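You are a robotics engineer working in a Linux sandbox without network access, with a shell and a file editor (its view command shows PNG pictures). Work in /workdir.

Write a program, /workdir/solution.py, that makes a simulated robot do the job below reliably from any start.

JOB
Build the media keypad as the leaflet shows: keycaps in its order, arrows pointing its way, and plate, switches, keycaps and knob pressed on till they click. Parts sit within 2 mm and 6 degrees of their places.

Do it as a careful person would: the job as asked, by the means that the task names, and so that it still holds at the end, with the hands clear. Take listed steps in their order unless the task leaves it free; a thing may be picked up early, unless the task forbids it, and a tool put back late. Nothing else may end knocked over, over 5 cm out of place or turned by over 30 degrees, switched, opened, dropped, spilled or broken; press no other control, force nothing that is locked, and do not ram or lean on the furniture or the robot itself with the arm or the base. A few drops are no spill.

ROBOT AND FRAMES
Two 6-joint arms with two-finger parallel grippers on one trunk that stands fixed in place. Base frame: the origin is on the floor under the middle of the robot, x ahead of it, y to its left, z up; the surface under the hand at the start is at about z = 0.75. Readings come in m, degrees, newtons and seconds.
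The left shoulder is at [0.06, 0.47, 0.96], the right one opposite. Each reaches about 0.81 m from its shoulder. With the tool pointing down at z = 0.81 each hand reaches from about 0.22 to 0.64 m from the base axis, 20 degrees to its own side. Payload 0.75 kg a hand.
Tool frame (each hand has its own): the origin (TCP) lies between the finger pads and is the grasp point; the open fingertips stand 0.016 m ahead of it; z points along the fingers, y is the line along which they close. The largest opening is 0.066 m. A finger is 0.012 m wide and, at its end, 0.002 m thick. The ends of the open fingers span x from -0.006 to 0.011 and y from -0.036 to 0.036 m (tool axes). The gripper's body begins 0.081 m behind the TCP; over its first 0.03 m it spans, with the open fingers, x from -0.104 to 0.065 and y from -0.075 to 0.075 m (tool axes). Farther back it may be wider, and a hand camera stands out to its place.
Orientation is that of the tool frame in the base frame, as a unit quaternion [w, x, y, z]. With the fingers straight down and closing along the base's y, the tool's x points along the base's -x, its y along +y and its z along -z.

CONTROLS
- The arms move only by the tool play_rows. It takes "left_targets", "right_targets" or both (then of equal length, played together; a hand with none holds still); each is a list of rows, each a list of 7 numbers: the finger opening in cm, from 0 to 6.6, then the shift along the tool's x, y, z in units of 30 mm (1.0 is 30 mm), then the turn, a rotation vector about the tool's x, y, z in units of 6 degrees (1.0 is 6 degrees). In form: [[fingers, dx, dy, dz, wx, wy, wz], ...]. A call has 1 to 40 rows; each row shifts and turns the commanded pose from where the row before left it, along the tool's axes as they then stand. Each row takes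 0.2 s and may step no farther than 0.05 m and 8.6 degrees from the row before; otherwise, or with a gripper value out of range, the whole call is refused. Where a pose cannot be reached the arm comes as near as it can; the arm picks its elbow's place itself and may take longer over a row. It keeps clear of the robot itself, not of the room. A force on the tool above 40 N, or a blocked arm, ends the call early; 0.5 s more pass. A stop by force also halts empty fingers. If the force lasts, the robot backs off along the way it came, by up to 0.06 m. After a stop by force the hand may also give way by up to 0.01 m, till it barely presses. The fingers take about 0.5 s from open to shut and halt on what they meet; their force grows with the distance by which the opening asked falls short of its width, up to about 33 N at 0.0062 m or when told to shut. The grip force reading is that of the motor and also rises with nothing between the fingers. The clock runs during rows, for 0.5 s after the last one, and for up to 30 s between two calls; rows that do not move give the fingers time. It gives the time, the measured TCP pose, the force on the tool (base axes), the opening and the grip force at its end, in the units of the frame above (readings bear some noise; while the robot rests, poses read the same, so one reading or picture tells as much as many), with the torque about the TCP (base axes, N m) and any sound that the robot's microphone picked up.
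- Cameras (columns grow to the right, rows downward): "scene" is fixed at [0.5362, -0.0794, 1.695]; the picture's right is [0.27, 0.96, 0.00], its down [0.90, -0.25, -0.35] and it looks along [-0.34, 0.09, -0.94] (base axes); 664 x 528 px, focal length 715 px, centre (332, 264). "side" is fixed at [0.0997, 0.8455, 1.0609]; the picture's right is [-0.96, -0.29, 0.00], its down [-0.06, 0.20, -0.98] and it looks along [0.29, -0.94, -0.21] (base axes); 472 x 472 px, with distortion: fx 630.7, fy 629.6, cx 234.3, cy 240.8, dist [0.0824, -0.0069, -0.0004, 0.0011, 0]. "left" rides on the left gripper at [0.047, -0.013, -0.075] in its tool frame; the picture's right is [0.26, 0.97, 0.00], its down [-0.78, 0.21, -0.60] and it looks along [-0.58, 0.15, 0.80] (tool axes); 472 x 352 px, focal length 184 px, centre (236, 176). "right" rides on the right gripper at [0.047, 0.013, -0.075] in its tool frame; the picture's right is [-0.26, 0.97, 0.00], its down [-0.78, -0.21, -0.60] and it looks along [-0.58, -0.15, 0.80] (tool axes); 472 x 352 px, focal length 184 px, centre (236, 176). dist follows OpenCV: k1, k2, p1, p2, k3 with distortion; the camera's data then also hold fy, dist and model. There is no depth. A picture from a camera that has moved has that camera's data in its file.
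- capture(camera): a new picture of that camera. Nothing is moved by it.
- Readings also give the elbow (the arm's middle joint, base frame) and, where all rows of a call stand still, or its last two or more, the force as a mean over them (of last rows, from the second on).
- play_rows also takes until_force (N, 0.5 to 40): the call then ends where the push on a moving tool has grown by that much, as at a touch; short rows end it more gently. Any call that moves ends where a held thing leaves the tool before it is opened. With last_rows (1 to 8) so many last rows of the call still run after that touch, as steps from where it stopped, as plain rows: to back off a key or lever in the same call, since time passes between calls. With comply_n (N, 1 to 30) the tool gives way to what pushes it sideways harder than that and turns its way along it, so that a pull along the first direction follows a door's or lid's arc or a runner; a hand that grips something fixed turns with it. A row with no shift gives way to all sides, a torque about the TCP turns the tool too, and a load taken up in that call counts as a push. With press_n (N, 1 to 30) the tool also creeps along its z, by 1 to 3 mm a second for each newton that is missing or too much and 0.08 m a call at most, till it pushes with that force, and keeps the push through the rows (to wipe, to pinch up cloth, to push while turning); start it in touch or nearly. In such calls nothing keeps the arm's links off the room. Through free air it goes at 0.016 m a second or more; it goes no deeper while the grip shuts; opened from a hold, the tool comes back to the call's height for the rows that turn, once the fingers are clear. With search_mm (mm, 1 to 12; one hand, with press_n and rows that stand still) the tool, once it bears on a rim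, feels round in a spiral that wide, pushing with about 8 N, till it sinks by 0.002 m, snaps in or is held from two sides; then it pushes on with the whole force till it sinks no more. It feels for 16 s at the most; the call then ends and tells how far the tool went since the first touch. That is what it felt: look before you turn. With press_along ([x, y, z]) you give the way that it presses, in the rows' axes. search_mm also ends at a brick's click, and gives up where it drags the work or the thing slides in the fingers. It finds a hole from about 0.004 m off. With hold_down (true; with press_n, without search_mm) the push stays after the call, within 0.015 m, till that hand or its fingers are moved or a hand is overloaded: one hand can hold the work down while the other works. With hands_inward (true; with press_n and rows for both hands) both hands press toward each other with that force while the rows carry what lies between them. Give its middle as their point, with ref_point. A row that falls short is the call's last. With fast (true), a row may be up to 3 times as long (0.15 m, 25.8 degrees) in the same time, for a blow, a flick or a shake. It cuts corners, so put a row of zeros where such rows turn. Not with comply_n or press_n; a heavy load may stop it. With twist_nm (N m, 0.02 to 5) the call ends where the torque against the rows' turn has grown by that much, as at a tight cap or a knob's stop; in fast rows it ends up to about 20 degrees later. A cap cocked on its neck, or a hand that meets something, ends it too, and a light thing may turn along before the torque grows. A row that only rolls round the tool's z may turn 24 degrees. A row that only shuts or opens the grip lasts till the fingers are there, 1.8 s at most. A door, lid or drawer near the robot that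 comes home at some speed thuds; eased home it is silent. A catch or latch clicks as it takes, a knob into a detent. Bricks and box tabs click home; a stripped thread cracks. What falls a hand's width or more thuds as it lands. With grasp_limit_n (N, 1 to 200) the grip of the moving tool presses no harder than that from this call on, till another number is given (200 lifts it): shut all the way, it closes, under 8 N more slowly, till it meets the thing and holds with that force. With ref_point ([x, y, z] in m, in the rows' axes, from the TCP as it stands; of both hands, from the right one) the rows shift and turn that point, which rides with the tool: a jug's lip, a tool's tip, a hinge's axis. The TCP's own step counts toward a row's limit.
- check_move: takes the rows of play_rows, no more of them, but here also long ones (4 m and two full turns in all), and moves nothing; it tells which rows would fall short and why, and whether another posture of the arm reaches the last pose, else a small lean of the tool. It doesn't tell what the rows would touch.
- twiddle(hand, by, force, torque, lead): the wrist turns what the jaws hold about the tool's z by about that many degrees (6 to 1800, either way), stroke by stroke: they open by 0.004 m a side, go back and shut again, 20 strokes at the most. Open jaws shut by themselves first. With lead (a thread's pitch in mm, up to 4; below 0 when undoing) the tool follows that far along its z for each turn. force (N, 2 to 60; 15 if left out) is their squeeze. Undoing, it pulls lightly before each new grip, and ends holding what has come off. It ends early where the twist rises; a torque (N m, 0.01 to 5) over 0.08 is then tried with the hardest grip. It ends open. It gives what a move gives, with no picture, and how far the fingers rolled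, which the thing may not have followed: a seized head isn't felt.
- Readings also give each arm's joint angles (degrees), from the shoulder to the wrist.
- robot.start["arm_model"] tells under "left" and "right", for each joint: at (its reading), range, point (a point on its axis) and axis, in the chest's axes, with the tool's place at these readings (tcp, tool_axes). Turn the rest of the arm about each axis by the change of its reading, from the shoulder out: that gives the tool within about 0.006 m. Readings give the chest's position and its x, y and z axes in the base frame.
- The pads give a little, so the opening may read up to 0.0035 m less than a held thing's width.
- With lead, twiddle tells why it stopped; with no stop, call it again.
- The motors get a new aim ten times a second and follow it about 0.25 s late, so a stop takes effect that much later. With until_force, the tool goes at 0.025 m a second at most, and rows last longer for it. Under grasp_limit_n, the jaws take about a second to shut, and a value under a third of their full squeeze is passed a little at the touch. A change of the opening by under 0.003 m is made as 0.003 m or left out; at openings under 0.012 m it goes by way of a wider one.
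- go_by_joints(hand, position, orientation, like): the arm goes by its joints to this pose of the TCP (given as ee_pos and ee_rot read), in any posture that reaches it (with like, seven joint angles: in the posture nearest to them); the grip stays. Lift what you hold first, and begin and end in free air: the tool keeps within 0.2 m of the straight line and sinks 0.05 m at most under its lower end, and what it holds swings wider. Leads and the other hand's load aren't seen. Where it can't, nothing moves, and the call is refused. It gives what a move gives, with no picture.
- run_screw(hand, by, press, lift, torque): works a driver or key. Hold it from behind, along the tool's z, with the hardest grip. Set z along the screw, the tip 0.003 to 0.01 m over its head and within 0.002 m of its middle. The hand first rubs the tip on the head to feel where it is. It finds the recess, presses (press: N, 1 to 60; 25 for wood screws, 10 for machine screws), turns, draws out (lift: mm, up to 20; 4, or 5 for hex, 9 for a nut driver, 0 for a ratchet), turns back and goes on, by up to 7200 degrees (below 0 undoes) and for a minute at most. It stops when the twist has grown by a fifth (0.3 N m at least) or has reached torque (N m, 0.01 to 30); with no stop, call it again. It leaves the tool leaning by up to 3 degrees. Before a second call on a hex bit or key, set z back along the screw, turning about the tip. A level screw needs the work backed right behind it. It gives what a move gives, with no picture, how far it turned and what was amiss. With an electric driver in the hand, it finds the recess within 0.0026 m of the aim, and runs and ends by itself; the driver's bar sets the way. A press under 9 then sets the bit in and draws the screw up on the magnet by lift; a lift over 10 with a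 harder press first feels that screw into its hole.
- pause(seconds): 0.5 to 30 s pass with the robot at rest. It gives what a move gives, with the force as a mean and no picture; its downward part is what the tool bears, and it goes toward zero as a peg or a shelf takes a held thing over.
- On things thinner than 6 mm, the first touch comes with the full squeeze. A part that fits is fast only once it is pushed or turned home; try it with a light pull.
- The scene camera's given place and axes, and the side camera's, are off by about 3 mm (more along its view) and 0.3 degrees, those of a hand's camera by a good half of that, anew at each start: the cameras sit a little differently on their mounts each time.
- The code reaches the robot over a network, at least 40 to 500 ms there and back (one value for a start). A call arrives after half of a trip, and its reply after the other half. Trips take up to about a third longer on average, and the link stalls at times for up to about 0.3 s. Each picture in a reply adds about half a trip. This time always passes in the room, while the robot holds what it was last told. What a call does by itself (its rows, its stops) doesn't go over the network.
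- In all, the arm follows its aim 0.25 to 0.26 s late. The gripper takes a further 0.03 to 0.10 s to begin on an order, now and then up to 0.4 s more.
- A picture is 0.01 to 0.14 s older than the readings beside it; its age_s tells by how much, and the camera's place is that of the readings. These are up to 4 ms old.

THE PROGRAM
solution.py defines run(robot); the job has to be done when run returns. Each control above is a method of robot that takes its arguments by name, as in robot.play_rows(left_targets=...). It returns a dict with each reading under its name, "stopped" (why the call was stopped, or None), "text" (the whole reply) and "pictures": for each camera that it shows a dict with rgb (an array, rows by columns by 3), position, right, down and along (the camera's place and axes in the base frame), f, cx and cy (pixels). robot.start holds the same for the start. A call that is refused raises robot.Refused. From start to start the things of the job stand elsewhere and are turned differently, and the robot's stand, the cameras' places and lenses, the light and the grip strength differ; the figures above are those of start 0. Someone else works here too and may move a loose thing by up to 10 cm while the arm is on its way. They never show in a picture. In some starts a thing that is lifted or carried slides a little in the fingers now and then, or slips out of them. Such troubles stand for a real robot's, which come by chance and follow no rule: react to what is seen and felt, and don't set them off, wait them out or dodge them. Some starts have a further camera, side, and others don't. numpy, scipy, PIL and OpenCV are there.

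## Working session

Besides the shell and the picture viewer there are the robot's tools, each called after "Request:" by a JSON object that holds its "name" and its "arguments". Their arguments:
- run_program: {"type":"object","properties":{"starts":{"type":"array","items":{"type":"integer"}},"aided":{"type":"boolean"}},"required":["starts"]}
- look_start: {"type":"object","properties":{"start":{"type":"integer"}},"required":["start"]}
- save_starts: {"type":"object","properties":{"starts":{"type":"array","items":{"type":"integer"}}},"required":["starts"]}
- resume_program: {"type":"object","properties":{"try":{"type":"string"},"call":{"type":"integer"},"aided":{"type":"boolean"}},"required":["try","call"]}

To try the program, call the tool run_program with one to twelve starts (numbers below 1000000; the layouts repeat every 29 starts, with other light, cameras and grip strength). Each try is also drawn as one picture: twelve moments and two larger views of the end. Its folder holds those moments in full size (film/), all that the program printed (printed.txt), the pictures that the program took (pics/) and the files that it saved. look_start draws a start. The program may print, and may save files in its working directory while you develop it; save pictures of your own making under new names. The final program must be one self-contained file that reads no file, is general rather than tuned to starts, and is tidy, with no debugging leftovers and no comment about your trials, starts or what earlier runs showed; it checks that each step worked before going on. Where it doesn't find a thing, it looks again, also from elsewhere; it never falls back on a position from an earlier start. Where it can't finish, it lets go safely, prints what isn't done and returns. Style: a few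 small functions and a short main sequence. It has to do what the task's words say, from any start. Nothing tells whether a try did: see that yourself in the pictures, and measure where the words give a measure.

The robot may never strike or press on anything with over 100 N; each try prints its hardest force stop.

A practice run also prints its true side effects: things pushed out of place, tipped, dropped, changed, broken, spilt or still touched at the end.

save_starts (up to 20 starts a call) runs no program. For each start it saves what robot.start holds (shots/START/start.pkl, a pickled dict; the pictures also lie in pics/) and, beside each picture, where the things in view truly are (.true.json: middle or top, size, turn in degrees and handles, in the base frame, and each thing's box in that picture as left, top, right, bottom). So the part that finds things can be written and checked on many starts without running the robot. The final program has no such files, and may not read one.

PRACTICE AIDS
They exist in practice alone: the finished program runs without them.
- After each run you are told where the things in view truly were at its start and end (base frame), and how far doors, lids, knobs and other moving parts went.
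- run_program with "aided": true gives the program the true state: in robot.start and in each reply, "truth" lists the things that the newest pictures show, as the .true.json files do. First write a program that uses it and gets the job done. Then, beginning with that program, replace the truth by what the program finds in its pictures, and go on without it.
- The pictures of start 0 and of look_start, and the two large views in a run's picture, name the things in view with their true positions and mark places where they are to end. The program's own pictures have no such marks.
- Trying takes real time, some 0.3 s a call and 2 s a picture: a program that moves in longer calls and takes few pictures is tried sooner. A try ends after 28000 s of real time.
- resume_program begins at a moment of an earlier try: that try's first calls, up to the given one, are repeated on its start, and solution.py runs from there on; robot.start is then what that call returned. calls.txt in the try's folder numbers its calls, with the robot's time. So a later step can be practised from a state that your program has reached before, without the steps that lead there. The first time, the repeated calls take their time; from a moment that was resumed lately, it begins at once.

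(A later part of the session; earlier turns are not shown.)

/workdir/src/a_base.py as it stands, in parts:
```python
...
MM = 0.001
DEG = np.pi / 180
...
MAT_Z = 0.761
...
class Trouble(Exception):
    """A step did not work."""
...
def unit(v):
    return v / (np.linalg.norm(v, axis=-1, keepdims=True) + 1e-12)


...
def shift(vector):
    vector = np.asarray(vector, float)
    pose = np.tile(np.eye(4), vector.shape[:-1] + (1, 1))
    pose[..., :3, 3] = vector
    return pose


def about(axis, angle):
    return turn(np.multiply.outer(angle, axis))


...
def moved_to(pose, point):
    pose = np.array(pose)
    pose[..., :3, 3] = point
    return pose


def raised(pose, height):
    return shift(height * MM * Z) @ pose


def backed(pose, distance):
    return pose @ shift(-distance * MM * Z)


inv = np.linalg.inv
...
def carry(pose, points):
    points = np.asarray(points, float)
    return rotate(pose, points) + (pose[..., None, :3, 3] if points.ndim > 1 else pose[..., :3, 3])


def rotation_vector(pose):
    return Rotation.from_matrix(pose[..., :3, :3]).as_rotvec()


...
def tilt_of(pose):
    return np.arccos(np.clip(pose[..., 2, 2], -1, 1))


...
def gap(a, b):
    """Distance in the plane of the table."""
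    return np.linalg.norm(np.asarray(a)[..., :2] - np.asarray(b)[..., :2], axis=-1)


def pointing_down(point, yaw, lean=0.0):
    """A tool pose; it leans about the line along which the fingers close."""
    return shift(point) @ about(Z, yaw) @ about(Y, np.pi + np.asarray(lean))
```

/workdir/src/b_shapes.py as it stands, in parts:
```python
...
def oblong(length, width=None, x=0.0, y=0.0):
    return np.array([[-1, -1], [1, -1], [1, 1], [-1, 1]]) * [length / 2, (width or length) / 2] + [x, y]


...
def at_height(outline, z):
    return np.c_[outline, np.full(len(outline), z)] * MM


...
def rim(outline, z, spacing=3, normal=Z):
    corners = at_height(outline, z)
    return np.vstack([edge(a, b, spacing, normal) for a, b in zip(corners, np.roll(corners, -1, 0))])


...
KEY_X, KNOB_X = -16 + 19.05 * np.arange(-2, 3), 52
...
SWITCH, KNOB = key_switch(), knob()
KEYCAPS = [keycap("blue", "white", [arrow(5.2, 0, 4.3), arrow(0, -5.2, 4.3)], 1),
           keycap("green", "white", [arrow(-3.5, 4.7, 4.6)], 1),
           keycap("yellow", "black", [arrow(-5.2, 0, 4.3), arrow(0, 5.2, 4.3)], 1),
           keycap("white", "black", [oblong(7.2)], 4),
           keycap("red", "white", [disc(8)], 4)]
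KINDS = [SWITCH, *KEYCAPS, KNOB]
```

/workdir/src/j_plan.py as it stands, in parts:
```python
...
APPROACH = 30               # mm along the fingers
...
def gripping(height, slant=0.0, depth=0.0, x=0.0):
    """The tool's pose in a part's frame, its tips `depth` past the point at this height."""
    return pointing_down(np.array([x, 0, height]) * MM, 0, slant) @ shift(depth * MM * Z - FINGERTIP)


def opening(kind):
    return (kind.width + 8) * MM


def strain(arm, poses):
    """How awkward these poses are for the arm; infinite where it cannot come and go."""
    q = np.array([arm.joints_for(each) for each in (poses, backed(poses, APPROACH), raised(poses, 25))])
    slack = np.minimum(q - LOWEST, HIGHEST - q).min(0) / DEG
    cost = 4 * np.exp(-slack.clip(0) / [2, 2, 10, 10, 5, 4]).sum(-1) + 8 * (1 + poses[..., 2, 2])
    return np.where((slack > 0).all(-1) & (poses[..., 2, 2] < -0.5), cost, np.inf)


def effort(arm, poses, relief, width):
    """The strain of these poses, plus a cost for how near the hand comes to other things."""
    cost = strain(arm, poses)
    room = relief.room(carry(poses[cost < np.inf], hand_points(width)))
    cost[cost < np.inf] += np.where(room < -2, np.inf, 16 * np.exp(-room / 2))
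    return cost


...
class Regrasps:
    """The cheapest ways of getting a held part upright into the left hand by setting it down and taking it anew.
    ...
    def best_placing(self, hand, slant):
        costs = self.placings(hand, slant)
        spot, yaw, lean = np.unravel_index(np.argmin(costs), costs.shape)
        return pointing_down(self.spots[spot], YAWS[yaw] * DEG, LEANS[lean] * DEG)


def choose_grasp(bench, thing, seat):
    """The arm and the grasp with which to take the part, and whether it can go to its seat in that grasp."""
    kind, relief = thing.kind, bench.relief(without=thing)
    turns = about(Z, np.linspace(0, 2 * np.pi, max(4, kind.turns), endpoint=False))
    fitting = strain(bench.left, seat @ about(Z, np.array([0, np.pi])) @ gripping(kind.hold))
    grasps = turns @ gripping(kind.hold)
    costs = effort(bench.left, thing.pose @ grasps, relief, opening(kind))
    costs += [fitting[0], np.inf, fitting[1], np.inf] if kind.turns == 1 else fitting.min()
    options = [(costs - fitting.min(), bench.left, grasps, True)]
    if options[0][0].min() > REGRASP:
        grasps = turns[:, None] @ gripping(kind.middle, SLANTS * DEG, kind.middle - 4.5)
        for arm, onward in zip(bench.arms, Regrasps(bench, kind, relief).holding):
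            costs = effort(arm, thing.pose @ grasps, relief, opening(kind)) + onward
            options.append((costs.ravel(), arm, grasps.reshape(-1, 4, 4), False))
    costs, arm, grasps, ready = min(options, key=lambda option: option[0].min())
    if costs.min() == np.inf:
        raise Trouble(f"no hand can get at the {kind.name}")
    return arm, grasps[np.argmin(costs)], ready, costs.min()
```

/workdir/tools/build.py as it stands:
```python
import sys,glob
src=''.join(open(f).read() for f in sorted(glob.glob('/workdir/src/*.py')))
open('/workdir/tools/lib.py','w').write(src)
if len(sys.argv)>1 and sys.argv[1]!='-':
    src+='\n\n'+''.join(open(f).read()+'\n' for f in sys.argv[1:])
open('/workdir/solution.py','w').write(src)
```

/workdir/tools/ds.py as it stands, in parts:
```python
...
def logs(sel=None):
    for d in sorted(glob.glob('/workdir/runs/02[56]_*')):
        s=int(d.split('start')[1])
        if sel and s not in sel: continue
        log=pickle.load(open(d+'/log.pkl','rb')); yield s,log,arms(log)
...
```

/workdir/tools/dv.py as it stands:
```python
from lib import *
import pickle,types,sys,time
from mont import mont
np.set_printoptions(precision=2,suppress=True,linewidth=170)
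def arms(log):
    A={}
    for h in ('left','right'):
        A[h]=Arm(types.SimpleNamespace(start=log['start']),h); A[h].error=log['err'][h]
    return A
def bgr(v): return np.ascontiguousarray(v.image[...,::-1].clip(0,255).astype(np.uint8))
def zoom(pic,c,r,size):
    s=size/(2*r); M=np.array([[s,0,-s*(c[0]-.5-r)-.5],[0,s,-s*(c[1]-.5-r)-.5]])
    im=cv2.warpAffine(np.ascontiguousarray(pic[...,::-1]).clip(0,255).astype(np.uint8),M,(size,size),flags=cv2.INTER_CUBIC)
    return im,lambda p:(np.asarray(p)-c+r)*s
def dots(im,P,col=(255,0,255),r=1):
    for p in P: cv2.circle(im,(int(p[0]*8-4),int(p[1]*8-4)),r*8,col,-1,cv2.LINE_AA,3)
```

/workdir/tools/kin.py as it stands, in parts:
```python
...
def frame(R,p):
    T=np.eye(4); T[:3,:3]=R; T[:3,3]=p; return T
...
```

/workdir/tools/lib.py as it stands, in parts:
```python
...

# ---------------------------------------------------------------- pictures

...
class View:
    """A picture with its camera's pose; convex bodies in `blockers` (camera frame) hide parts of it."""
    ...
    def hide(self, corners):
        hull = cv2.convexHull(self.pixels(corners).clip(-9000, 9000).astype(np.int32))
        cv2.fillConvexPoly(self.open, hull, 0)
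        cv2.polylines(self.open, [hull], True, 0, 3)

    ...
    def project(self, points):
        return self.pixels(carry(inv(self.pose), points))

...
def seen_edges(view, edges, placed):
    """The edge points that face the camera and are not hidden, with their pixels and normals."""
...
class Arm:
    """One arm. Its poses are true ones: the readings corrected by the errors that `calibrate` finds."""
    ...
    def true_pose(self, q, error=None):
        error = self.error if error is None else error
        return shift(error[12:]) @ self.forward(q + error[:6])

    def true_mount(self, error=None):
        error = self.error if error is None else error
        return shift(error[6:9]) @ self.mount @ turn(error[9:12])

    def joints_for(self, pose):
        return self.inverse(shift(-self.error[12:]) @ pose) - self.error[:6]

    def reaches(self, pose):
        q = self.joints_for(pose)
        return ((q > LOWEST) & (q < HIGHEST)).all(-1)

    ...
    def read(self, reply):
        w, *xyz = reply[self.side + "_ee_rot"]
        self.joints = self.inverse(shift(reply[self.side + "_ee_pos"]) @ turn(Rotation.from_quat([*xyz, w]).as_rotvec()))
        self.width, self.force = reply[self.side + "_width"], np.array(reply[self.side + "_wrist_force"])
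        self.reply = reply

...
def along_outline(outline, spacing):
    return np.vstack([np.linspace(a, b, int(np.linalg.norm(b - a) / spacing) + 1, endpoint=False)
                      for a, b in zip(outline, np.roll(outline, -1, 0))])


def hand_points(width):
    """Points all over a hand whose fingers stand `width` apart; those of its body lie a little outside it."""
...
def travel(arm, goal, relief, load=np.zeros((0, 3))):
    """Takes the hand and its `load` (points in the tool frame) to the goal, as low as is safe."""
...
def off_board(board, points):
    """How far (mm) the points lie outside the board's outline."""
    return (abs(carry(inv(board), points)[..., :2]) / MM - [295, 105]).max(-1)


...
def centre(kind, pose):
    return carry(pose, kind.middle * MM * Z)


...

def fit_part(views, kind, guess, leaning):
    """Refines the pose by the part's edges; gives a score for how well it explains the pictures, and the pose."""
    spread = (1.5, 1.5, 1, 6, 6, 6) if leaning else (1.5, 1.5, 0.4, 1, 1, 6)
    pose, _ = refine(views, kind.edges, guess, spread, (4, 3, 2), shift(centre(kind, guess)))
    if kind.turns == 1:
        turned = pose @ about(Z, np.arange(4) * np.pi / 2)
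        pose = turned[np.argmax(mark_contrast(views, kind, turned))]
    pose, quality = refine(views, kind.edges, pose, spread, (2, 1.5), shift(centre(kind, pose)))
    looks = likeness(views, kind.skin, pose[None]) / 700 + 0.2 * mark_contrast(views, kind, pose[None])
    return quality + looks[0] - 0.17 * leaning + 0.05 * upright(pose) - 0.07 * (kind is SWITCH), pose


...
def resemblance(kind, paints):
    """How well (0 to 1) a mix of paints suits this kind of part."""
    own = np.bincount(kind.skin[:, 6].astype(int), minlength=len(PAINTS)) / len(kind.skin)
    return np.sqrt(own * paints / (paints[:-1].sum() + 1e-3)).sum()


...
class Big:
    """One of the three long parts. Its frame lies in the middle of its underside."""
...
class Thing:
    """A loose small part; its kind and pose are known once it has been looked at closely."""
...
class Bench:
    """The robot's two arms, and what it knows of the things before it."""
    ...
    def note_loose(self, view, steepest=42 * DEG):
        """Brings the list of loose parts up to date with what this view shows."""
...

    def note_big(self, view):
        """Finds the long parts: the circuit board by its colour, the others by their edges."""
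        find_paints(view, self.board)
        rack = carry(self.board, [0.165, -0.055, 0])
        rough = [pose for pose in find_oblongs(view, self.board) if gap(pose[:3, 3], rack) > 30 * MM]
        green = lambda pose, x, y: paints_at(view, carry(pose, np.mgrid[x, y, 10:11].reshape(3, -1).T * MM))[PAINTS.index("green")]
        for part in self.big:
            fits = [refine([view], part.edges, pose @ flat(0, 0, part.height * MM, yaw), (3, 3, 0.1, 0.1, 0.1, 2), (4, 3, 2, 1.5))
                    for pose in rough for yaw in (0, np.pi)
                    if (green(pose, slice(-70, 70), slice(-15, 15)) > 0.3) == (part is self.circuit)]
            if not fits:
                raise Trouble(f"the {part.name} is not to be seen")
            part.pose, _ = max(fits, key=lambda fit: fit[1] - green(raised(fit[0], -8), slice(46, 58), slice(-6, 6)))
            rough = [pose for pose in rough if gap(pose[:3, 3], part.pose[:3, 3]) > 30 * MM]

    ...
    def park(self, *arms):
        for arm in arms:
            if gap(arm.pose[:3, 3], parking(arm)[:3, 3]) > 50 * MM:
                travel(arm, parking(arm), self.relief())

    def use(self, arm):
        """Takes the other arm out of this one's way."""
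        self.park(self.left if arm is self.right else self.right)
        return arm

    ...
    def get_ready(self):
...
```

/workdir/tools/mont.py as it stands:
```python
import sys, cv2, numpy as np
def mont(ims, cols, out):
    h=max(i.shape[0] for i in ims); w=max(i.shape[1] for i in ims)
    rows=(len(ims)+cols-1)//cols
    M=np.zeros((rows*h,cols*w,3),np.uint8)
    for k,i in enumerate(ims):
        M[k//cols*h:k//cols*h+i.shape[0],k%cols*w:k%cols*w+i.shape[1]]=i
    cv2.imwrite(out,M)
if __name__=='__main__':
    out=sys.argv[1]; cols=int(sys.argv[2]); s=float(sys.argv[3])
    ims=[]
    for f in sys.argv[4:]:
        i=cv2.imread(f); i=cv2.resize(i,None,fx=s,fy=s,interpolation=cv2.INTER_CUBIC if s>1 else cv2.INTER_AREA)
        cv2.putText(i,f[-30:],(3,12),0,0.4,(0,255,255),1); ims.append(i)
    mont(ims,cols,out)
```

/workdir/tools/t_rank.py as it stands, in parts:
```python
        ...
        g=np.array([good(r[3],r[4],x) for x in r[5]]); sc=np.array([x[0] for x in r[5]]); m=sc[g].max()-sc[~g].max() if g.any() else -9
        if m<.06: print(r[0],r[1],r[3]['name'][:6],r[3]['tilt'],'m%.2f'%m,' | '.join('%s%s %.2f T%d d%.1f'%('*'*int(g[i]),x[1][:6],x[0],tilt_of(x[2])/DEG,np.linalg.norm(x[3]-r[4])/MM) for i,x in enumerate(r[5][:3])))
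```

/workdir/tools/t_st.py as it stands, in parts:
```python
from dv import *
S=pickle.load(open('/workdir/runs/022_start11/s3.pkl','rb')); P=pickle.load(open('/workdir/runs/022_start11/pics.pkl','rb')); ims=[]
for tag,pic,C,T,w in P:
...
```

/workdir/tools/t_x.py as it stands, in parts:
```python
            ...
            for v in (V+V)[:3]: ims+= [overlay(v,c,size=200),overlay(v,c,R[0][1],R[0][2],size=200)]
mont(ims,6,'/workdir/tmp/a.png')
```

```bash
cd /workdir; sed -i 's/return arm, grasps\[np.argmin(costs)\], ready, costs.min()/return arm, grasps[np.argmin(costs)], ready/' src/j_plan.py
cat > src/k_handle.py <<'E'
# ---------------------------------------------------------------- looking at small parts and moving them

def look_closely(bench, arm, point, earlier):
    """A close view of the point, from another side than the earlier views."""
    relief = bench.relief()
    yaw, lean = np.mgrid[0:360:15, -40:41:20].reshape(2, -1) * DEG
    poses = pointing_down(point, yaw, lean) @ shift(np.array([-8, 0, -50]) * MM)
    sights = unit((poses @ arm.true_mount())[:, :3, 3] - point)
    cost = abs(arm.joints_for(poses) - arm.joints).max(1) + 100 * ~arm.reaches(poses)
    cost -= relief.room(carry(raised(poses, -10), hand_points(45 * MM)))
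    cost += 8 * np.maximum(0, np.arccos(sights[:, 2]) - (45 if earlier else 25) * DEG)
    for view in earlier:
        cost += 8 * np.maximum(0, 35 * DEG - np.arccos(np.clip(sights @ unit(view.pose[:3, 3] - point), -1, 1)))
    arm.grip = 45 * MM
    travel(arm, poses[np.argmin(cost)], relief)
    return bench.note_loose(arm.look())


def inspect(bench, thing):
    """Finds out what the thing is and how it lies, or strikes it from the list."""
    left, right = [gap(thing.point, arm.shoulder) for arm in bench.arms]
    arm = bench.use(bench.left if left < max(0.58, right) else bench.right)
    views = [look_closely(bench, arm, thing.point, [])]
    while thing in bench.loose and len(views) < 4:
        views.append(look_closely(bench, arm, thing.point, views))
        found = readings(views, bench.board, thing.point, [thing.kind] if thing.kind else KINDS)
        if not found or found[0][0] < 0.25:
            break
        (score, kind, pose), *others = found
        rivals = [rival for rival, other, lie in others if other is not kind or lie[:3, 2] @ pose[:3, 2] < 0.95]
        if len(views) == 4 or score > max(rivals, default=0) + 0.1:
            thing.kind, thing.pose, thing.point = kind, pose, centre(kind, pose)
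            return
    bench.loose = [other for other in bench.loose if other is not thing]


def look_over_table(bench, arm):
    """Searches this arm's part of the table with its hand camera."""
    for x, y in itertools.product((-250, -120, 10, 140) if arm is bench.left else (310, 180), (-100, 90)):
        point = carry(bench.board, np.array([x, y, 0]) * MM)
        out = (point - arm.shoulder) * [1, 1, 0]
        goal = pointing_down(point, np.arctan2(out[1], out[0]) + np.pi * (y < 0), 0) @ shift(-0.1 * Z)
        if arm.reaches(goal):
            travel(bench.use(arm), goal, bench.relief())
            bench.note_loose(arm.look())


def find(bench, kind):
    """A loose part of this kind whose pose is known."""
    for search_again in (bench.survey, lambda: look_over_table(bench, bench.left), lambda: look_over_table(bench, bench.right), None):
        while True:
            likely = [thing for thing in bench.loose if thing.kind is kind or not thing.kind and resemblance(kind, thing.paints) > 0.3]
            if not likely:
                break
            thing = max(likely, key=lambda thing: 2 if thing.kind else resemblance(kind, thing.paints))
            if thing.pose is not None:
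                return thing
            inspect(bench, thing)
        if search_again:
            search_again()
    raise Trouble(f"no {kind.name} is to be seen")


def check_hold(arm, width, name):
    if not width - 3.6 < arm.width / MM < width + 1.5:
        raise Trouble(f"the {name} is not in the {arm.side} hand as it should be")


def measure_held(arm, view, kind, held):
    """The pose of the held part in the tool frame, from a picture and a guess."""
    check_hold(arm, kind.width, kind.name)
    pose = arm.pose @ held
    pose, quality = refine([view], kind.edges, pose, (1.5, 0.7, 1, 2, 4, 2), (5, 3, 2, 1.5), moved_to(arm.pose, centre(kind, pose)))
    return inv(arm.pose) @ pose


def pick_up(bench, arm, thing, grasp):
    """Takes the part; gives its pose in the tool frame."""
    kind = thing.kind
    arm.grip = opening(kind) + 10 * MM
    travel(bench.use(arm), backed(thing.pose @ grasp, APPROACH + 5), bench.relief())
    arm.slide(backed(thing.pose @ grasp, APPROACH - 5))
    view = bench.note_loose(arm.look())
    pose, quality = refine([view], kind.edges, thing.pose, (2.5, 2.5, 0.4, 1, 1, 3), (6, 4, 3, 2, 1.5), shift(thing.point))
    thing.pose = None
    if quality < 0.15 or thing not in bench.loose:
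        raise Trouble(f"the {kind.name} is no longer where it was")
    arm.set_grip(opening(kind))
    arm.slide(backed(pose @ grasp, 14))
    arm.settle(backed(pose @ grasp, 12), 1.2 * MM)
    arm.slide(pose @ grasp, 4 * MM, touching=True)
    arm.settle(pose @ grasp, MM, 2)
    arm.set_grip(0)
    held = inv(arm.pose) @ pose
    held = shift(-centre(kind, held) * Y) @ held
    check_hold(arm, kind.width, kind.name)
    bench.loose.remove(thing)
    arm.slide(raised(backed(arm.pose, 10), 20), touching=True)
    return measure_held(arm, arm.look(), kind, held)


def set_down(bench, arm, kind, held):
    """Sets the held part down on a free spot, turned as far toward upright as the hand can."""
    relief = bench.relief()
    slant = np.arctan2(held[0, 2], -held[2, 2]) / DEG
    tool = Regrasps(bench, kind, relief).best_placing(bench.arms.index(arm), slant)
    pose = shift(tool[:3, 3] - centre(kind, tool @ held)) @ tool @ held
    pose[2, 3] += MAT_Z - carry(pose, kind.corners)[:, 2].min()
    goal = pose @ inv(held)
    travel(arm, raised(goal, 25), relief, carry(held, kind.corners))
    arm.slide(raised(goal, 8))
    arm.settle(raised(goal, 4), MM)
    check_hold(arm, kind.width, kind.name)
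    arm.slide(goal, 1.5 * MM, touching=True)
    arm.set_grip(opening(kind) + 4 * MM)
    arm.slide(backed(goal, APPROACH), touching=True)
    bench.loose.append(Thing(centre(kind, pose), None, kind))


def fetch(bench, kind, seat):
    """Gets a part of this kind upright into the left hand; gives its pose in the tool frame."""
    for _ in range(7):
        thing = find(bench, kind)
        arm, grasp, ready = choose_grasp(bench, thing, seat)
        held = pick_up(bench, arm, thing, grasp)
        if ready:
            return held
        set_down(bench, arm, kind, held)
    raise Trouble(f"the {kind.name} would not come upright")


E
cat > src/l_build.py <<'E'
# ---------------------------------------------------------------- building the keypad

CIRCUIT_SEAT, PLATE_REST, PLATE_SEAT = 19.2, 21.5, 20.6


def measure_big(bench, part):
    """Looks at a long part from above and refines its pose."""
    arm = bench.use(bench.left)
    poses = raised(part.pose @ about(Z, np.array([0, np.pi])) @ gripping(part.top), 25)
    arm.grip = 62 * MM
    travel(arm, poses[np.argmin(strain(arm, poses))], bench.relief())
    part.pose, quality = refine([arm.look()], part.edges, part.pose, (3, 3, 0.5, 0.3, 0.3, 1))
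    if quality < 0.3:
        raise Trouble(f"the {part.name} is no longer where it was")


def move_big(bench, part, places):
    """Carries a long part to the handiest of these places."""
    arm, relief = bench.left, bench.relief(without=part)
    grasps = np.array([about(Z, yaw) @ gripping(part.hold, x=x) for x in (0, -15, 15) for yaw in (0, np.pi)])
    costs = effort(arm, part.pose @ grasps, relief, 60 * MM) + strain(arm, places[:, None] @ grasps) + abs(grasps[:, 0, 3]) / 0.01
    if costs.min() == np.inf:
        raise Trouble(f"the left hand cannot get at the {part.name}")
    place, grasp = np.unravel_index(np.argmin(costs), costs.shape)
    place, start = places[place], part.pose @ grasps[grasp]
    arm.grip = 60 * MM
    travel(arm, raised(start, 35), bench.relief())
    arm.slide(raised(start, 14))
    arm.settle(start, MM)
    arm.set_grip(0)
    check_hold(arm, part.width, part.name)
    held = inv(arm.pose) @ part.pose
    arm.slide(raised(arm.pose, 45), touching=True)
    load = at_height(along_outline(oblong(160, 46), 8), 0)
    travel(arm, raised(place @ inv(held), 25), relief, carry(held, load))
    arm.slide(raised(place @ inv(held), 12))
    check_hold(arm, part.width, part.name)
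    pose, quality = refine([arm.look()], part.edges, arm.pose @ held, (2, 1, 2, 1, 2, 1))
    goal = place @ inv(pose) @ arm.pose
    arm.settle(raised(goal, 9))
    arm.slide(raised(goal, -1.5), 1.5 * MM, touching=True)
    arm.set_grip((part.width + 9) * MM)
    arm.slide(raised(goal, 35), touching=True)
    part.pose = place


def press_home(arm, top, width, forces):
    """Presses on this spot with the fingertips, harder and harder till it clicks."""
    poses = top @ about(Z, np.array([0, np.pi])) @ gripping(0)
    goal, clicks = poses[np.argmin(strain(arm, poses) + abs(arm.joints_for(poses) - arm.joints).max(1))], arm.clicks
    arm.set_grip(width)
    arm.slide(raised(goal, 8))
    arm.settle(raised(goal, 5))
    arm.slide(goal, 2 * MM, touching=True)
    rest = arm.joints
    for force in forces:
        if arm.clicks == clicks:
            arm.push(rest, force, 3)
    arm.push(rest, 0)
    arm.slide(raised(goal, 20), touching=True)
    return arm.clicks > clicks


def place_case(bench):
    """Draws the case nearer if the left hand could not work on all of it."""
    measure_big(bench, bench.case)
    far = lambda poses: gap(carry(poses, at_height(oblong(110, 1), 0)), bench.left.shoulder).max(-1)
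    if far(bench.case.pose) > 0.575:
        x, y, yaw = np.mgrid[-200:100:8, -70:71:8, 0:180:15].reshape(3, -1)
        places = bench.board @ shift(np.c_[x, y, 0 * x] * MM) @ about(Z, yaw * DEG)
        body = carry(places, at_height(np.vstack([along_outline(oblong(160, y), 8) for y in (1, 24, 46)]), 1))
        room = bench.relief(without=bench.case).room(body) - 99 * (off_board(bench.board, body).max(1) > 0)
        cost = np.maximum(far(places) - 0.52, 0) / 0.01 + 16 * np.exp(-room / 3) + gap(places[:, :3, 3], bench.case.pose[:3, 3]) / 0.05
        move_big(bench, bench.case, places[np.argmin(cost)] @ about(Z, np.array([0, np.pi])))


def fit_circuit_board(bench):
    measure_big(bench, bench.case)
    measure_big(bench, bench.circuit)
    move_big(bench, bench.circuit, raised(bench.case.pose, CIRCUIT_SEAT) @ about(Z, np.array([0, np.pi])))
    bench.big.remove(bench.case)
    bench.circuit.height = CIRCUIT_SEAT


def fit_plate(bench):
    measure_big(bench, bench.circuit)
    measure_big(bench, bench.plate)
    move_big(bench, bench.plate, raised(bench.circuit.pose, PLATE_REST - CIRCUIT_SEAT)[None])
    bench.big.remove(bench.circuit)
    bench.plate.height = PLATE_SEAT
    if not press_home(bench.left, raised(bench.plate.pose, 5), 28 * MM, (12, 20, 26, 31, 35, 39, 44, 50, 56)):
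        raise Trouble("the plate did not click")
    bench.plate.pose = raised(bench.plate.pose, PLATE_SEAT - PLATE_REST)


def insert(bench, kind, x, held):
    """Lowers the held part into its seat, trying again a little aside where it catches on the rim."""
    arm, plate = bench.left, bench.plate
    seats = shift(np.array([x, 0, kind.seat]) * MM) @ about(Z, np.arange(kind.turns) * 2 * np.pi / kind.turns)
    poses = seats @ inv(held)
    seat = seats[np.argmin(strain(arm, plate.pose @ poses) + 50 * abs(poses[:, 0, 1]))]
    travel(arm, raised(plate.pose @ seat @ inv(held), kind.entry + 20), bench.relief(without=plate), carry(held, kind.corners))
    for aside in np.array([(0, 0), (0, 0), (1, 0), (-1, 0), (0, 1), (0, -1), (1.5, 1), (-1.5, -1), (1.5, -1), (-1.5, 1)]):
        arm.slide(raised(plate.pose @ seat @ inv(held), kind.entry + 6), touching=True)
        view = arm.look()
        held = measure_held(arm, view, kind, held)
        view.hide(carry(inv(arm.true_mount()) @ held, kind.corners))
        plate.pose, quality = refine([view], plate.edges, plate.pose, (2, 2, 0.5, 0.4, 0.4, 1), (5, 3, 2, 1.5))
        goal = plate.pose @ shift([*aside * MM, 0]) @ seat @ inv(held)
        arm.settle(raised(goal, kind.entry + 2.5))
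        arm.slide(raised(goal, kind.entry - 2), 1.5 * MM, touching=True)
        arm.slide(raised(goal, -1), 1.5 * MM, touching=True)
        if arm.pose[2, 3] - goal[2, 3] < (kind.entry - 2.2) * MM:
            arm.set_grip(opening(kind) + 4 * MM)
            arm.slide(raised(goal, 22), touching=True)
            return
    raise Trouble(f"the {kind.name} would not go in")


def fit_small(bench, kind, x):
    seat = shift(np.array([x, 0, kind.seat]) * MM)
    held = fetch(bench, kind, bench.plate.pose @ seat)
    clicks = bench.left.clicks
    insert(bench, kind, x, held)
    top = raised(bench.plate.pose @ seat, kind.corners[:, 2].max() / MM + 1)
    if bench.left.clicks == clicks and not press_home(bench.left, top, 0, (8, 14, 20, 26, 32, 38)):
        raise Trouble(f"the {kind.name} did not click")
    own = kind.edges + np.pad(seat[:3, 3], (0, 10))
    covered = (abs(bench.plate.edges[:, :2] - seat[:2, 3]) < (kind.width / 2 + 0.5) * MM).all(1)
    bench.plate.edges = np.vstack([bench.plate.edges[~covered], own[own[:, 2] > 5.1 * MM]])


def run(robot):
    bench = Bench(robot)
    bench.get_ready()
    place_case(bench)
    fit_circuit_board(bench)
    fit_plate(bench)
    for kind, x in [(SWITCH, x) for x in KEY_X] + list(zip(KEYCAPS, KEY_X)) + [(KNOB, KNOB_X)]:
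        fit_small(bench, kind, x)
    bench.park(*bench.arms)
E
cat > exp/trace.py <<'E'
import pickle, sys, time, traceback, functools
np.set_printoptions(precision=2, suppress=True, linewidth=200)
OUT = open('out.txt', 'w', buffering=1); DEPTH = [0]; PICS = []; STATE = {}
def say(*a): print(' ' * DEPTH[0], *a, file=OUT)
def fmt(T): return '[%s]' % ' '.join('%.1f' % v for v in np.r_[T[:3, 3] / MM, rotation_vector(T) / DEG])
def brief(v):
    if isinstance(v, (Kind, Big)): return v.name
    if isinstance(v, Arm): return v.side
    if isinstance(v, Thing): return 'Thing(%s %s%s)' % (v.kind and v.kind.name, (v.point / MM).round(), '' if v.pose is None else ' T%d' % (tilt_of(v.pose) / DEG))
    if isinstance(v, np.ndarray): return fmt(v) if v.shape == (4, 4) else str(v.shape)
    if isinstance(v, float): return '%.3f' % v
    if isinstance(v, tuple): return ' '.join(map(brief, v))
    return '' if isinstance(v, (Bench, View, Relief, list)) else str(v)
class Spy:
    def __init__(s, robot): s.r = robot; s.n = 0; s.t = 0; s.truth = None; s.start = robot.start; s.Refused = robot.Refused
    def __getattr__(s, name):
        def call(**k):
            r = getattr(s.r, name)(**k); s.n += 1; s.t = r.get('time', s.t)
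            if name == 'capture': s.truth = r.get('truth'); s.pic = r['pictures'][k['camera']]
            odd = [l for l in r['text'].split('\n') if 'heard' in l or 'short' in l]
            if odd or r.get('stopped'): say('!!', s.n, odd, r.get('stopped'), r.get('left_wrist_force'))
            return r
        return call
def traced(name, owner=None):
    f = getattr(owner, name) if owner else globals()[name]
    @functools.wraps(f)
    def g(*a, **k):
        say('>', name, '#%d t%.0f' % (SPY.n, SPY.t), brief(a)); DEPTH[0] += 1; STATE['tag'] = name
        if name in CHECKPOINTS: checkpoint(a[0])
        try: r = f(*a, **k)
        except Trouble as e:
            if not hasattr(e, 'said'): say('TROUBLE', e); e.said = 1
            raise
        finally: DEPTH[0] -= 1
        if r is not None: say('<', name, brief(r))
        elif name == 'inspect': say('<', brief(a[1]), a[1] in a[0].loose)
        return r
    setattr(owner, name, g) if owner else globals().__setitem__(name, g)
CHECKPOINTS = ('fit_small', 'fit_plate', 'fit_circuit_board')
def checkpoint(b):
    idx = lambda k: KINDS.index(k) if k else None
    pickle.dump(dict(arms=[{k: v for k, v in vars(a).items() if k != 'robot'} for a in b.arms], board=b.board, leaflet=b.leaflet,
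        parts=[vars(p) for p in (b.circuit, b.plate, b.case)], big=[p.name for p in b.big], loose=[(t.point, t.paints, idx(t.kind), t.pose) for t in b.loose]), open('ck%d.pkl' % SPY.n, 'wb'))
def restore(robot, name):
    S = pickle.load(open('/workdir/runs/' + name, 'rb')); b = Bench.__new__(Bench); b.robot = robot; b.random = np.random.default_rng(0)
    b.arms = b.left, b.right = Arm.__new__(Arm), Arm.__new__(Arm)
    for a, d in zip(b.arms, S['arms']): vars(a).update(d); a.robot = robot; a.read(robot.start)
    b.board, b.leaflet = S['board'], S['leaflet']; parts = b.circuit, b.plate, b.case = [Big(**d) for d in S['parts']]; b.big = [p for p in parts if p.name in S['big']]
    b.loose = [Thing(p, q, None if k is None else KINDS[k], T) for p, q, k, T in S['loose']]
    return b
for n in 'inspect look_over_table pick_up set_down choose_grasp measure_big move_big press_home place_case fit_circuit_board fit_plate insert fit_small calibrate recover'.split():
    if n in globals(): traced(n)
traced('survey', Bench)
refine_ = refine
def refine(views, edges, guess, spread, reaches=(8, 6, 4, 3, 2, 1.5), frame=None):
    pose, q = refine_(views, edges, guess, spread, reaches, frame); who = sys._getframe(1).f_code.co_name
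    if who not in ('fit_part', '<listcomp>', 'note_big'):
        say(who, 'pic%d q%.2f' % (len(PICS) - 1, q), fmt(inv(guess) @ pose)); PICS[-1][6].append((edges, guess, pose))
    return pose, q
readings_ = readings
def readings(views, *a):
    r = readings_(views, *a); say('pic%d' % (len(PICS) - 1), ' | '.join('%s %.2f T%d' % (k.name[:6], s, tilt_of(p) / DEG) for s, k, p in r[:5]))
    if r: PICS[-1][6].append((r[0][1].edges, r[0][2], r[0][2]))
    return r
look_ = Arm.look
def look(a):
    v = look_(a); PICS.append((STATE.get('tag'), SPY.pic, v.pose, a.pose, a.width, SPY.truth, [], a.side)); return v
Arm.look = look
slide_ = Arm.slide
def slide(a, goal, step=15 * MM, touching=False, **k):
    slide_(a, goal, step, touching, **k)
    if touching and step < 5 * MM: say('slide', fmt(inv(goal) @ a.pose), 'F', a.force)
Arm.slide = slide
settle_ = Arm.settle
def settle(a, goal, *r):
    n = SPY.n; settle_(a, goal, *r); say('settle', SPY.n - n, fmt(inv(goal) @ a.pose))
Arm.settle = settle
push_ = Arm.push
def push(a, rest, force, rows=4):
    push_(a, rest, force, rows); say('push', force, fmt(inv(a.true_pose(rest)) @ a.pose), 'F', a.force)
Arm.push = push
grip_ = Arm.set_grip
def set_grip(a, width, **k):
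    grip_(a, width, **k)
    if width == 0: say('width', a.width)
Arm.set_grip = set_grip
main_ = run
def run(robot):
    global SPY
    SPY = Spy(robot)
    try: globals().get('main', main_)(SPY)
    except Exception: say(traceback.format_exc()); print(traceback.format_exc().strip().split('\n')[-1])
    say('end #%d t%.0f cpu %.0f pics %d' % (SPY.n, SPY.t, time.process_time(), len(PICS)))
    pickle.dump(PICS, open('pics.pkl', 'wb'))
E
cat > tools/pics.py <<'E'
from dv import *
import glob
# run tags scale cols [crop radius]
d=glob.glob(f'/workdir/runs/{sys.argv[1]}*')[0]
P=pickle.load(open(d+'/pics.pkl','rb')); tags=sys.argv[2].split(','); ims=[]; k=float(sys.argv[3])
for i,(tag,pic,C,T,w,truth,fits,side) in enumerate(P):
    if tag in tags or str(i) in tags or tags==['all'] or any('-' in t and int(t.split('-')[0])<=i<=int(t.split('-')[1]) for t in tags):
        im=255*(pic['rgb']/255.)**.8; v=View(pic,C)
        if len(sys.argv)>5:
            c=v.project(fits[0][2][:3,3] if fits and np.ptp(fits[0][0][:,0])<.05 else carry(T,[0.005,0,.035])); r=int(sys.argv[5]); im,f=zoom(im,c,r,int(2*r*k))
        else: im=cv2.resize(im[...,::-1].astype(np.uint8),None,fx=k,fy=k,interpolation=cv2.INTER_CUBIC); f=lambda p:p*k
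        for e,g,p in fits: dots(im,f(seen_edges(v,e,inv(C)@p)[1]),(255,0,255),1)
        cv2.putText(im,f'{i} {tag} {side[0]}',(3,14),0,.45,(0,255,255),1); ims.append(im)
mont(ims,int(sys.argv[4]),'/workdir/tmp/a.png')
E
python3 tools/build.py exp/trace.py; cd /tmp && python3 -c "
import sys; sys.path.insert(0,'/workdir'); import solution"
```

```text
(no output)
```

Request:
{"name": "run_program", "arguments": {"starts": [8,16], "aided": true}}

```text
start 8: the program ran to its end; ended at 57 s after 50 calls; force stops 0; side effects: none; picture: runs/027_start8/film.png
truly, at the start (base frame, m): keypad case middle [0.306, 0.196, 0.774], turned -162.0 degrees; keypad circuit board middle [0.375, 0.35, 0.779], turned -90.0 degrees; switch plate middle [0.285, 0.351, 0.771], turned -90.0 degrees; key switch middle [0.406, 0.105, 0.768], turned -66.0 degrees; key switch middle [0.237, 0.072, 0.768], turned 155.0 degrees; key switch middle [0.323, 0.123, 0.768], turned -108.0 degrees; key switch middle [0.36, -0.121, 0.768], turned -45.0 degrees; key switch middle [0.43, -0.055, 0.768], turned -45.0 degrees; keycap middle [0.359, 0.053, 0.765], turned 158.0 degrees; keycap middle [0.228, -0.092, 0.765], turned -178.0 degrees; keycap middle [0.37, -0.006, 0.765], turned 89.0 degrees; keycap middle [0.411, 0.042, 0.765], turned 180.0 degrees; keycap middle [0.272, 0.126, 0.765], turned 83.0 degrees; knurled knob middle [0.265, -0.136, 0.769], turned 34.0 degrees; project board middle [0.329, 0.156, 0.759], turned -90.0 degrees; precision screwdriver middle [0.573, -0.121, 0.756], turned -6.0 degrees
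truly, at the end (base frame, m): keypad case middle [0.306, 0.196, 0.774], turned -162.0 degrees; keypad circuit board middle [0.375, 0.35, 0.779], turned -90.0 degrees; switch plate middle [0.285, 0.351, 0.771], turned -90.0 degrees; key switch middle [0.406, 0.105, 0.768], turned -66.0 degrees; key switch middle [0.237, 0.072, 0.768], turned 155.0 degrees; key switch middle [0.323, 0.123, 0.768], turned -108.0 degrees; key switch middle [0.36, -0.121, 0.768], turned -45.0 degrees; key switch middle [0.43, -0.055, 0.768], turned -45.0 degrees; keycap middle [0.359, 0.053, 0.765], turned 158.0 degrees; keycap middle [0.228, -0.092, 0.765], turned -178.0 degrees; keycap middle [0.37, -0.006, 0.765], turned 89.0 degrees; keycap middle [0.411, 0.042, 0.765], turned 180.0 degrees; keycap middle [0.272, 0.126, 0.765], turned 83.0 degrees; knurled knob middle [0.265, -0.136, 0.769], turned 34.0 degrees; project board middle [0.329, 0.156, 0.759], turned -90.0 degrees; leaflet middle [0.568, 0.16, 0.883], turned -90.0 degrees
<run_path>.Trouble: the circuit board is no longer where it was

start 16: the program ran to its end; ended at 128 s after 105 calls; force stops 2, the hardest at 44 N; side effects: none; picture: runs/027_start16/film.png
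truly, at the start (base frame, m): keypad case middle [0.276, 0.177, 0.774], turned -105.0 degrees; keypad circuit board middle [0.385, 0.355, 0.779], turned -90.0 degrees; switch plate middle [0.295, 0.355, 0.771], turned -90.0 degrees; key switch middle [0.246, 0.062, 0.768], turned 28.0 degrees; key switch middle [0.36, 0.104, 0.768], turned -97.0 degrees; key switch middle [0.318, -0.109, 0.768], turned 114.0 degrees; key switch middle [0.347, -0.005, 0.768], turned -83.0 degrees; key switch middle [0.24, 0.016, 0.768], turned -35.0 degrees; keycap middle [0.334, -0.057, 0.765], turned -163.0 degrees; keycap middle [0.238, -0.036, 0.765], turned 19.0 degrees; keycap middle [0.403, -0.145, 0.754], turned 180.0 degrees; keycap middle [0.428, 0.079, 0.765], turned -66.0 degrees; keycap middle [0.381, -0.033, 0.765], turned 63.0 degrees; knurled knob middle [0.244, -0.119, 0.769], turned -175.0 degrees; project board middle [0.34, 0.16, 0.759], turned -90.0 degrees; leaflet middle [0.561, 0.167, 0.883], turned -91.0 degrees
truly, at the end (base frame, m): keypad case middle [0.276, 0.177, 0.774], turned -105.0 degrees; keypad circuit board middle [0.276, 0.177, 0.79], turned -105.0 degrees; switch plate middle [0.277, 0.179, 0.789], turned -105.0 degrees; key switch middle [0.246, 0.062, 0.768], turned 28.0 degrees; key switch middle [0.36, 0.104, 0.768], turned -97.0 degrees; key switch middle [0.318, -0.109, 0.768], turned 114.0 degrees; key switch middle [0.347, -0.005, 0.768], turned -83.0 degrees; key switch middle [0.24, 0.016, 0.768], turned -35.0 degrees; keycap middle [0.334, -0.057, 0.765], turned -163.0 degrees; keycap middle [0.238, -0.036, 0.765], turned 19.0 degrees; keycap middle [0.403, -0.145, 0.754], turned 180.0 degrees; keycap middle [0.428, 0.079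, 0.765], turned -66.0 degrees; keycap middle [0.381, -0.033, 0.765], turned 63.0 degrees; knurled knob middle [0.244, -0.119, 0.769], turned -175.0 degrees; project board middle [0.34, 0.16, 0.759], turned -90.0 degrees; leaflet middle [0.561, 0.167, 0.883], turned -91.0 degrees
<run_path>.Trouble: the plate did not click
```

```bash
cd /workdir; cat runs/027_start8/out.txt | head -20; cat runs/027_start16/out.txt | head -70; cd tools; python3 pics.py 027_start16 all 1 3
```

```text
 > calibrate #3 t4 right [327.9 154.4 761.0 -0.0 -0.0 -90.3] 
 < calibrate 0.694 
 > calibrate #24 t30 left [327.9 154.4 761.0 -0.0 -0.0 -90.3] 
 < calibrate 0.627 
 > place_case #44 t49 
  > measure_big #44 t49  case
   measure_big pic0 q0.78 [-0.6 0.4 0.4 0.0 0.2 0.0]
 > fit_circuit_board #46 t52 
  > measure_big #46 t52  case
   measure_big pic1 q0.77 [0.3 -0.5 0.3 -0.0 0.0 -0.0]
  > measure_big #48 t53  circuit board
   measure_big pic2 q0.27 [0.0 2.3 -0.2 -0.0 -0.1 1.7]
   TROUBLE the circuit board is no longer where it was
 Traceback (most recent call last):
  File "solution.py", line 1412, in run
    try: globals().get('main', main_)(SPY)
         ~~~~~~~~~~~~~~~~~~~~~~~~~~~~^^^^^
  File "solution.py", line 1315, in run
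    fit_circuit_board(bench)
    ~~~~~~~~~~~~~~~~~^^^^^^^
 > calibrate #3 t4 right [350.2 164.6 761.0 0.0 0.0 -89.9] 
 < calibrate 0.550 
 > calibrate #24 t32 left [350.2 164.6 761.0 0.0 0.0 -89.9] 
 < calibrate 0.659 
 > place_case #44 t54 
  > measure_big #44 t54  case
   measure_big pic0 q0.77 [-1.5 0.2 0.5 -0.1 -0.2 -0.1]
 > fit_circuit_board #46 t58 
  > measure_big #46 t58  case
   measure_big pic1 q0.78 [0.2 -0.2 0.1 -0.0 -0.2 0.0]
  > measure_big #48 t60  circuit board
   measure_big pic2 q0.76 [2.9 -0.3 -0.4 -0.0 0.0 -0.1]
  > move_big #50 t62  circuit board (2, 4, 4)
   settle 1 [-0.3 0.4 0.6 0.1 -0.0 0.1]
   width 0.0387
   move_big pic3 q0.59 [-0.0 0.1 0.4 0.7 0.2 0.2]
   settle 3 [0.4 -0.4 0.3 0.3 0.2 -0.0]
   slide [-1.0 0.0 -2.2 0.1 -0.1 -0.1] F [-2.1  3.9 14. ]
 > fit_plate #64 t80 
  > measure_big #64 t80  circuit board
   measure_big pic4 q0.48 [-1.4 0.5 0.6 0.0 -0.0 -0.1]
  > measure_big #66 t81  plate
   measure_big pic5 q0.78 [2.6 -0.1 -0.1 0.1 -0.1 0.1]
  > move_big #68 t83  plate (1, 4, 4)
   settle 3 [0.1 -0.5 -0.3 0.0 0.0 -0.1]
   width 0.0454
   move_big pic6 q0.71 [0.4 -0.5 0.2 0.1 0.1 0.2]
   settle 5 [0.0 0.6 0.2 -0.0 -0.2 0.2]
   slide [-0.2 -0.1 -4.3 -0.2 0.1 0.1] F [-1.   4.1 18.2]
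  > press_home #86 t105 left [287.2 182.6 788.8 0.4 0.1 -104.7] 0.028 12 20 26 31 35 39 44 50 56
   settle 5 [-0.1 -0.3 0.0 0.0 0.0 -0.0]
   slide [-0.3 0.0 -3.6 -0.1 -0.0 0.1] F [-2.5  1.6 14.1]
   push 12 [0.1 0.1 0.0 -0.0 0.0 0.0] F [ 2.1 -3.  11.5]
   push 20 [0.3 0.1 -0.1 -0.0 0.0 -0.0] F [ 0.1  0.4 19.3]
   push 26 [0.5 0.1 -0.1 0.0 -0.0 -0.2] F [ 0.5  1.6 22.4]
   push 31 [0.5 0.2 -0.1 0.0 0.0 -0.2] F [ 1.4 -0.4 26.5]
   push 35 [0.6 0.3 -0.1 0.0 0.0 -0.2] F [ 0.6  1.3 31.4]
   push 39 [0.7 0.4 -0.2 0.0 -0.2 -0.2] F [ 0.9  0.4 35.4]
   !! 101 [] stopped in row 3 (left hand): the force on the tool passed its limit at 43 N (the readings are from after the stop); the commanded pose is now the measured one [-0.8, 1.4, -0.8]
   push 44 [0.3 0.2 -0.0 -0.0 -0.2 0.0] F [-0.8  1.4 -0.8]
   push 50 [1.4 0.7 -0.4 -0.0 -0.1 -0.2] F [ 5.1 -3.7 34. ]
   !! 103 [] stopped in row 3 (left hand): the force on the tool passed its limit at 44 N (the readings are from after the stop); the commanded pose is now the measured one [-0.5, 0.7, 0.2]
   push 56 [1.0 0.6 -0.2 -0.0 -0.1 0.1] F [-0.5  0.7  0.2]
   push 0 [0.5 0.5 -2.0 0.2 -0.2 -0.2] F [-0.1 -0.1 -5.4]
  < press_home False
  TROUBLE the plate did not click
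 Traceback (most recent call last):
  File "solution.py", line 1412, in run
    try: globals().get('main', main_)(SPY)
         ~~~~~~~~~~~~~~~~~~~~~~~~~~~~^^^^^
  File "solution.py", line 1316, in run
    fit_plate(bench)
    ~~~~~~~~~^^^^^^^
  File "solution.py", line 1351, in g
    try: r = f(*a, **k)
             ~^^^^^^^^^
  File "solution.py", line 1270, in fit_plate
    raise Trouble("the plate did not click")
<run_path>.Trouble: the plate did not click

 end #105 t128 cpu 4 pics 7
```

View /workdir/tmp/a.png

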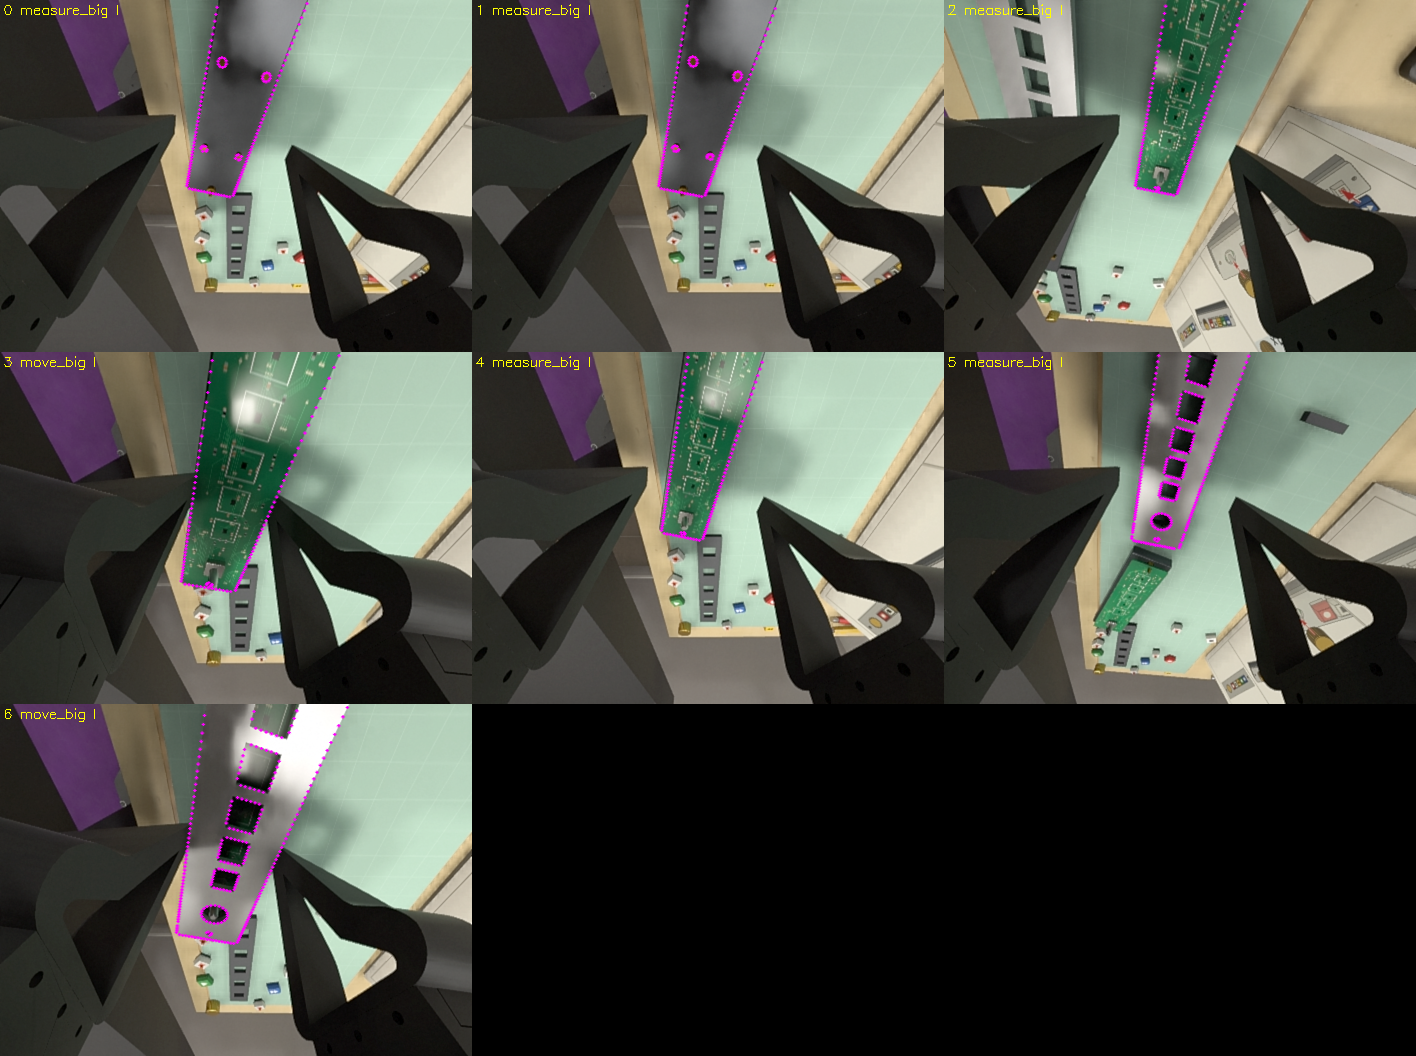

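```bash
cd /workdir/tools; python3 pics.py 027_start8 2 2.5 1
```

```text
(no output)
```

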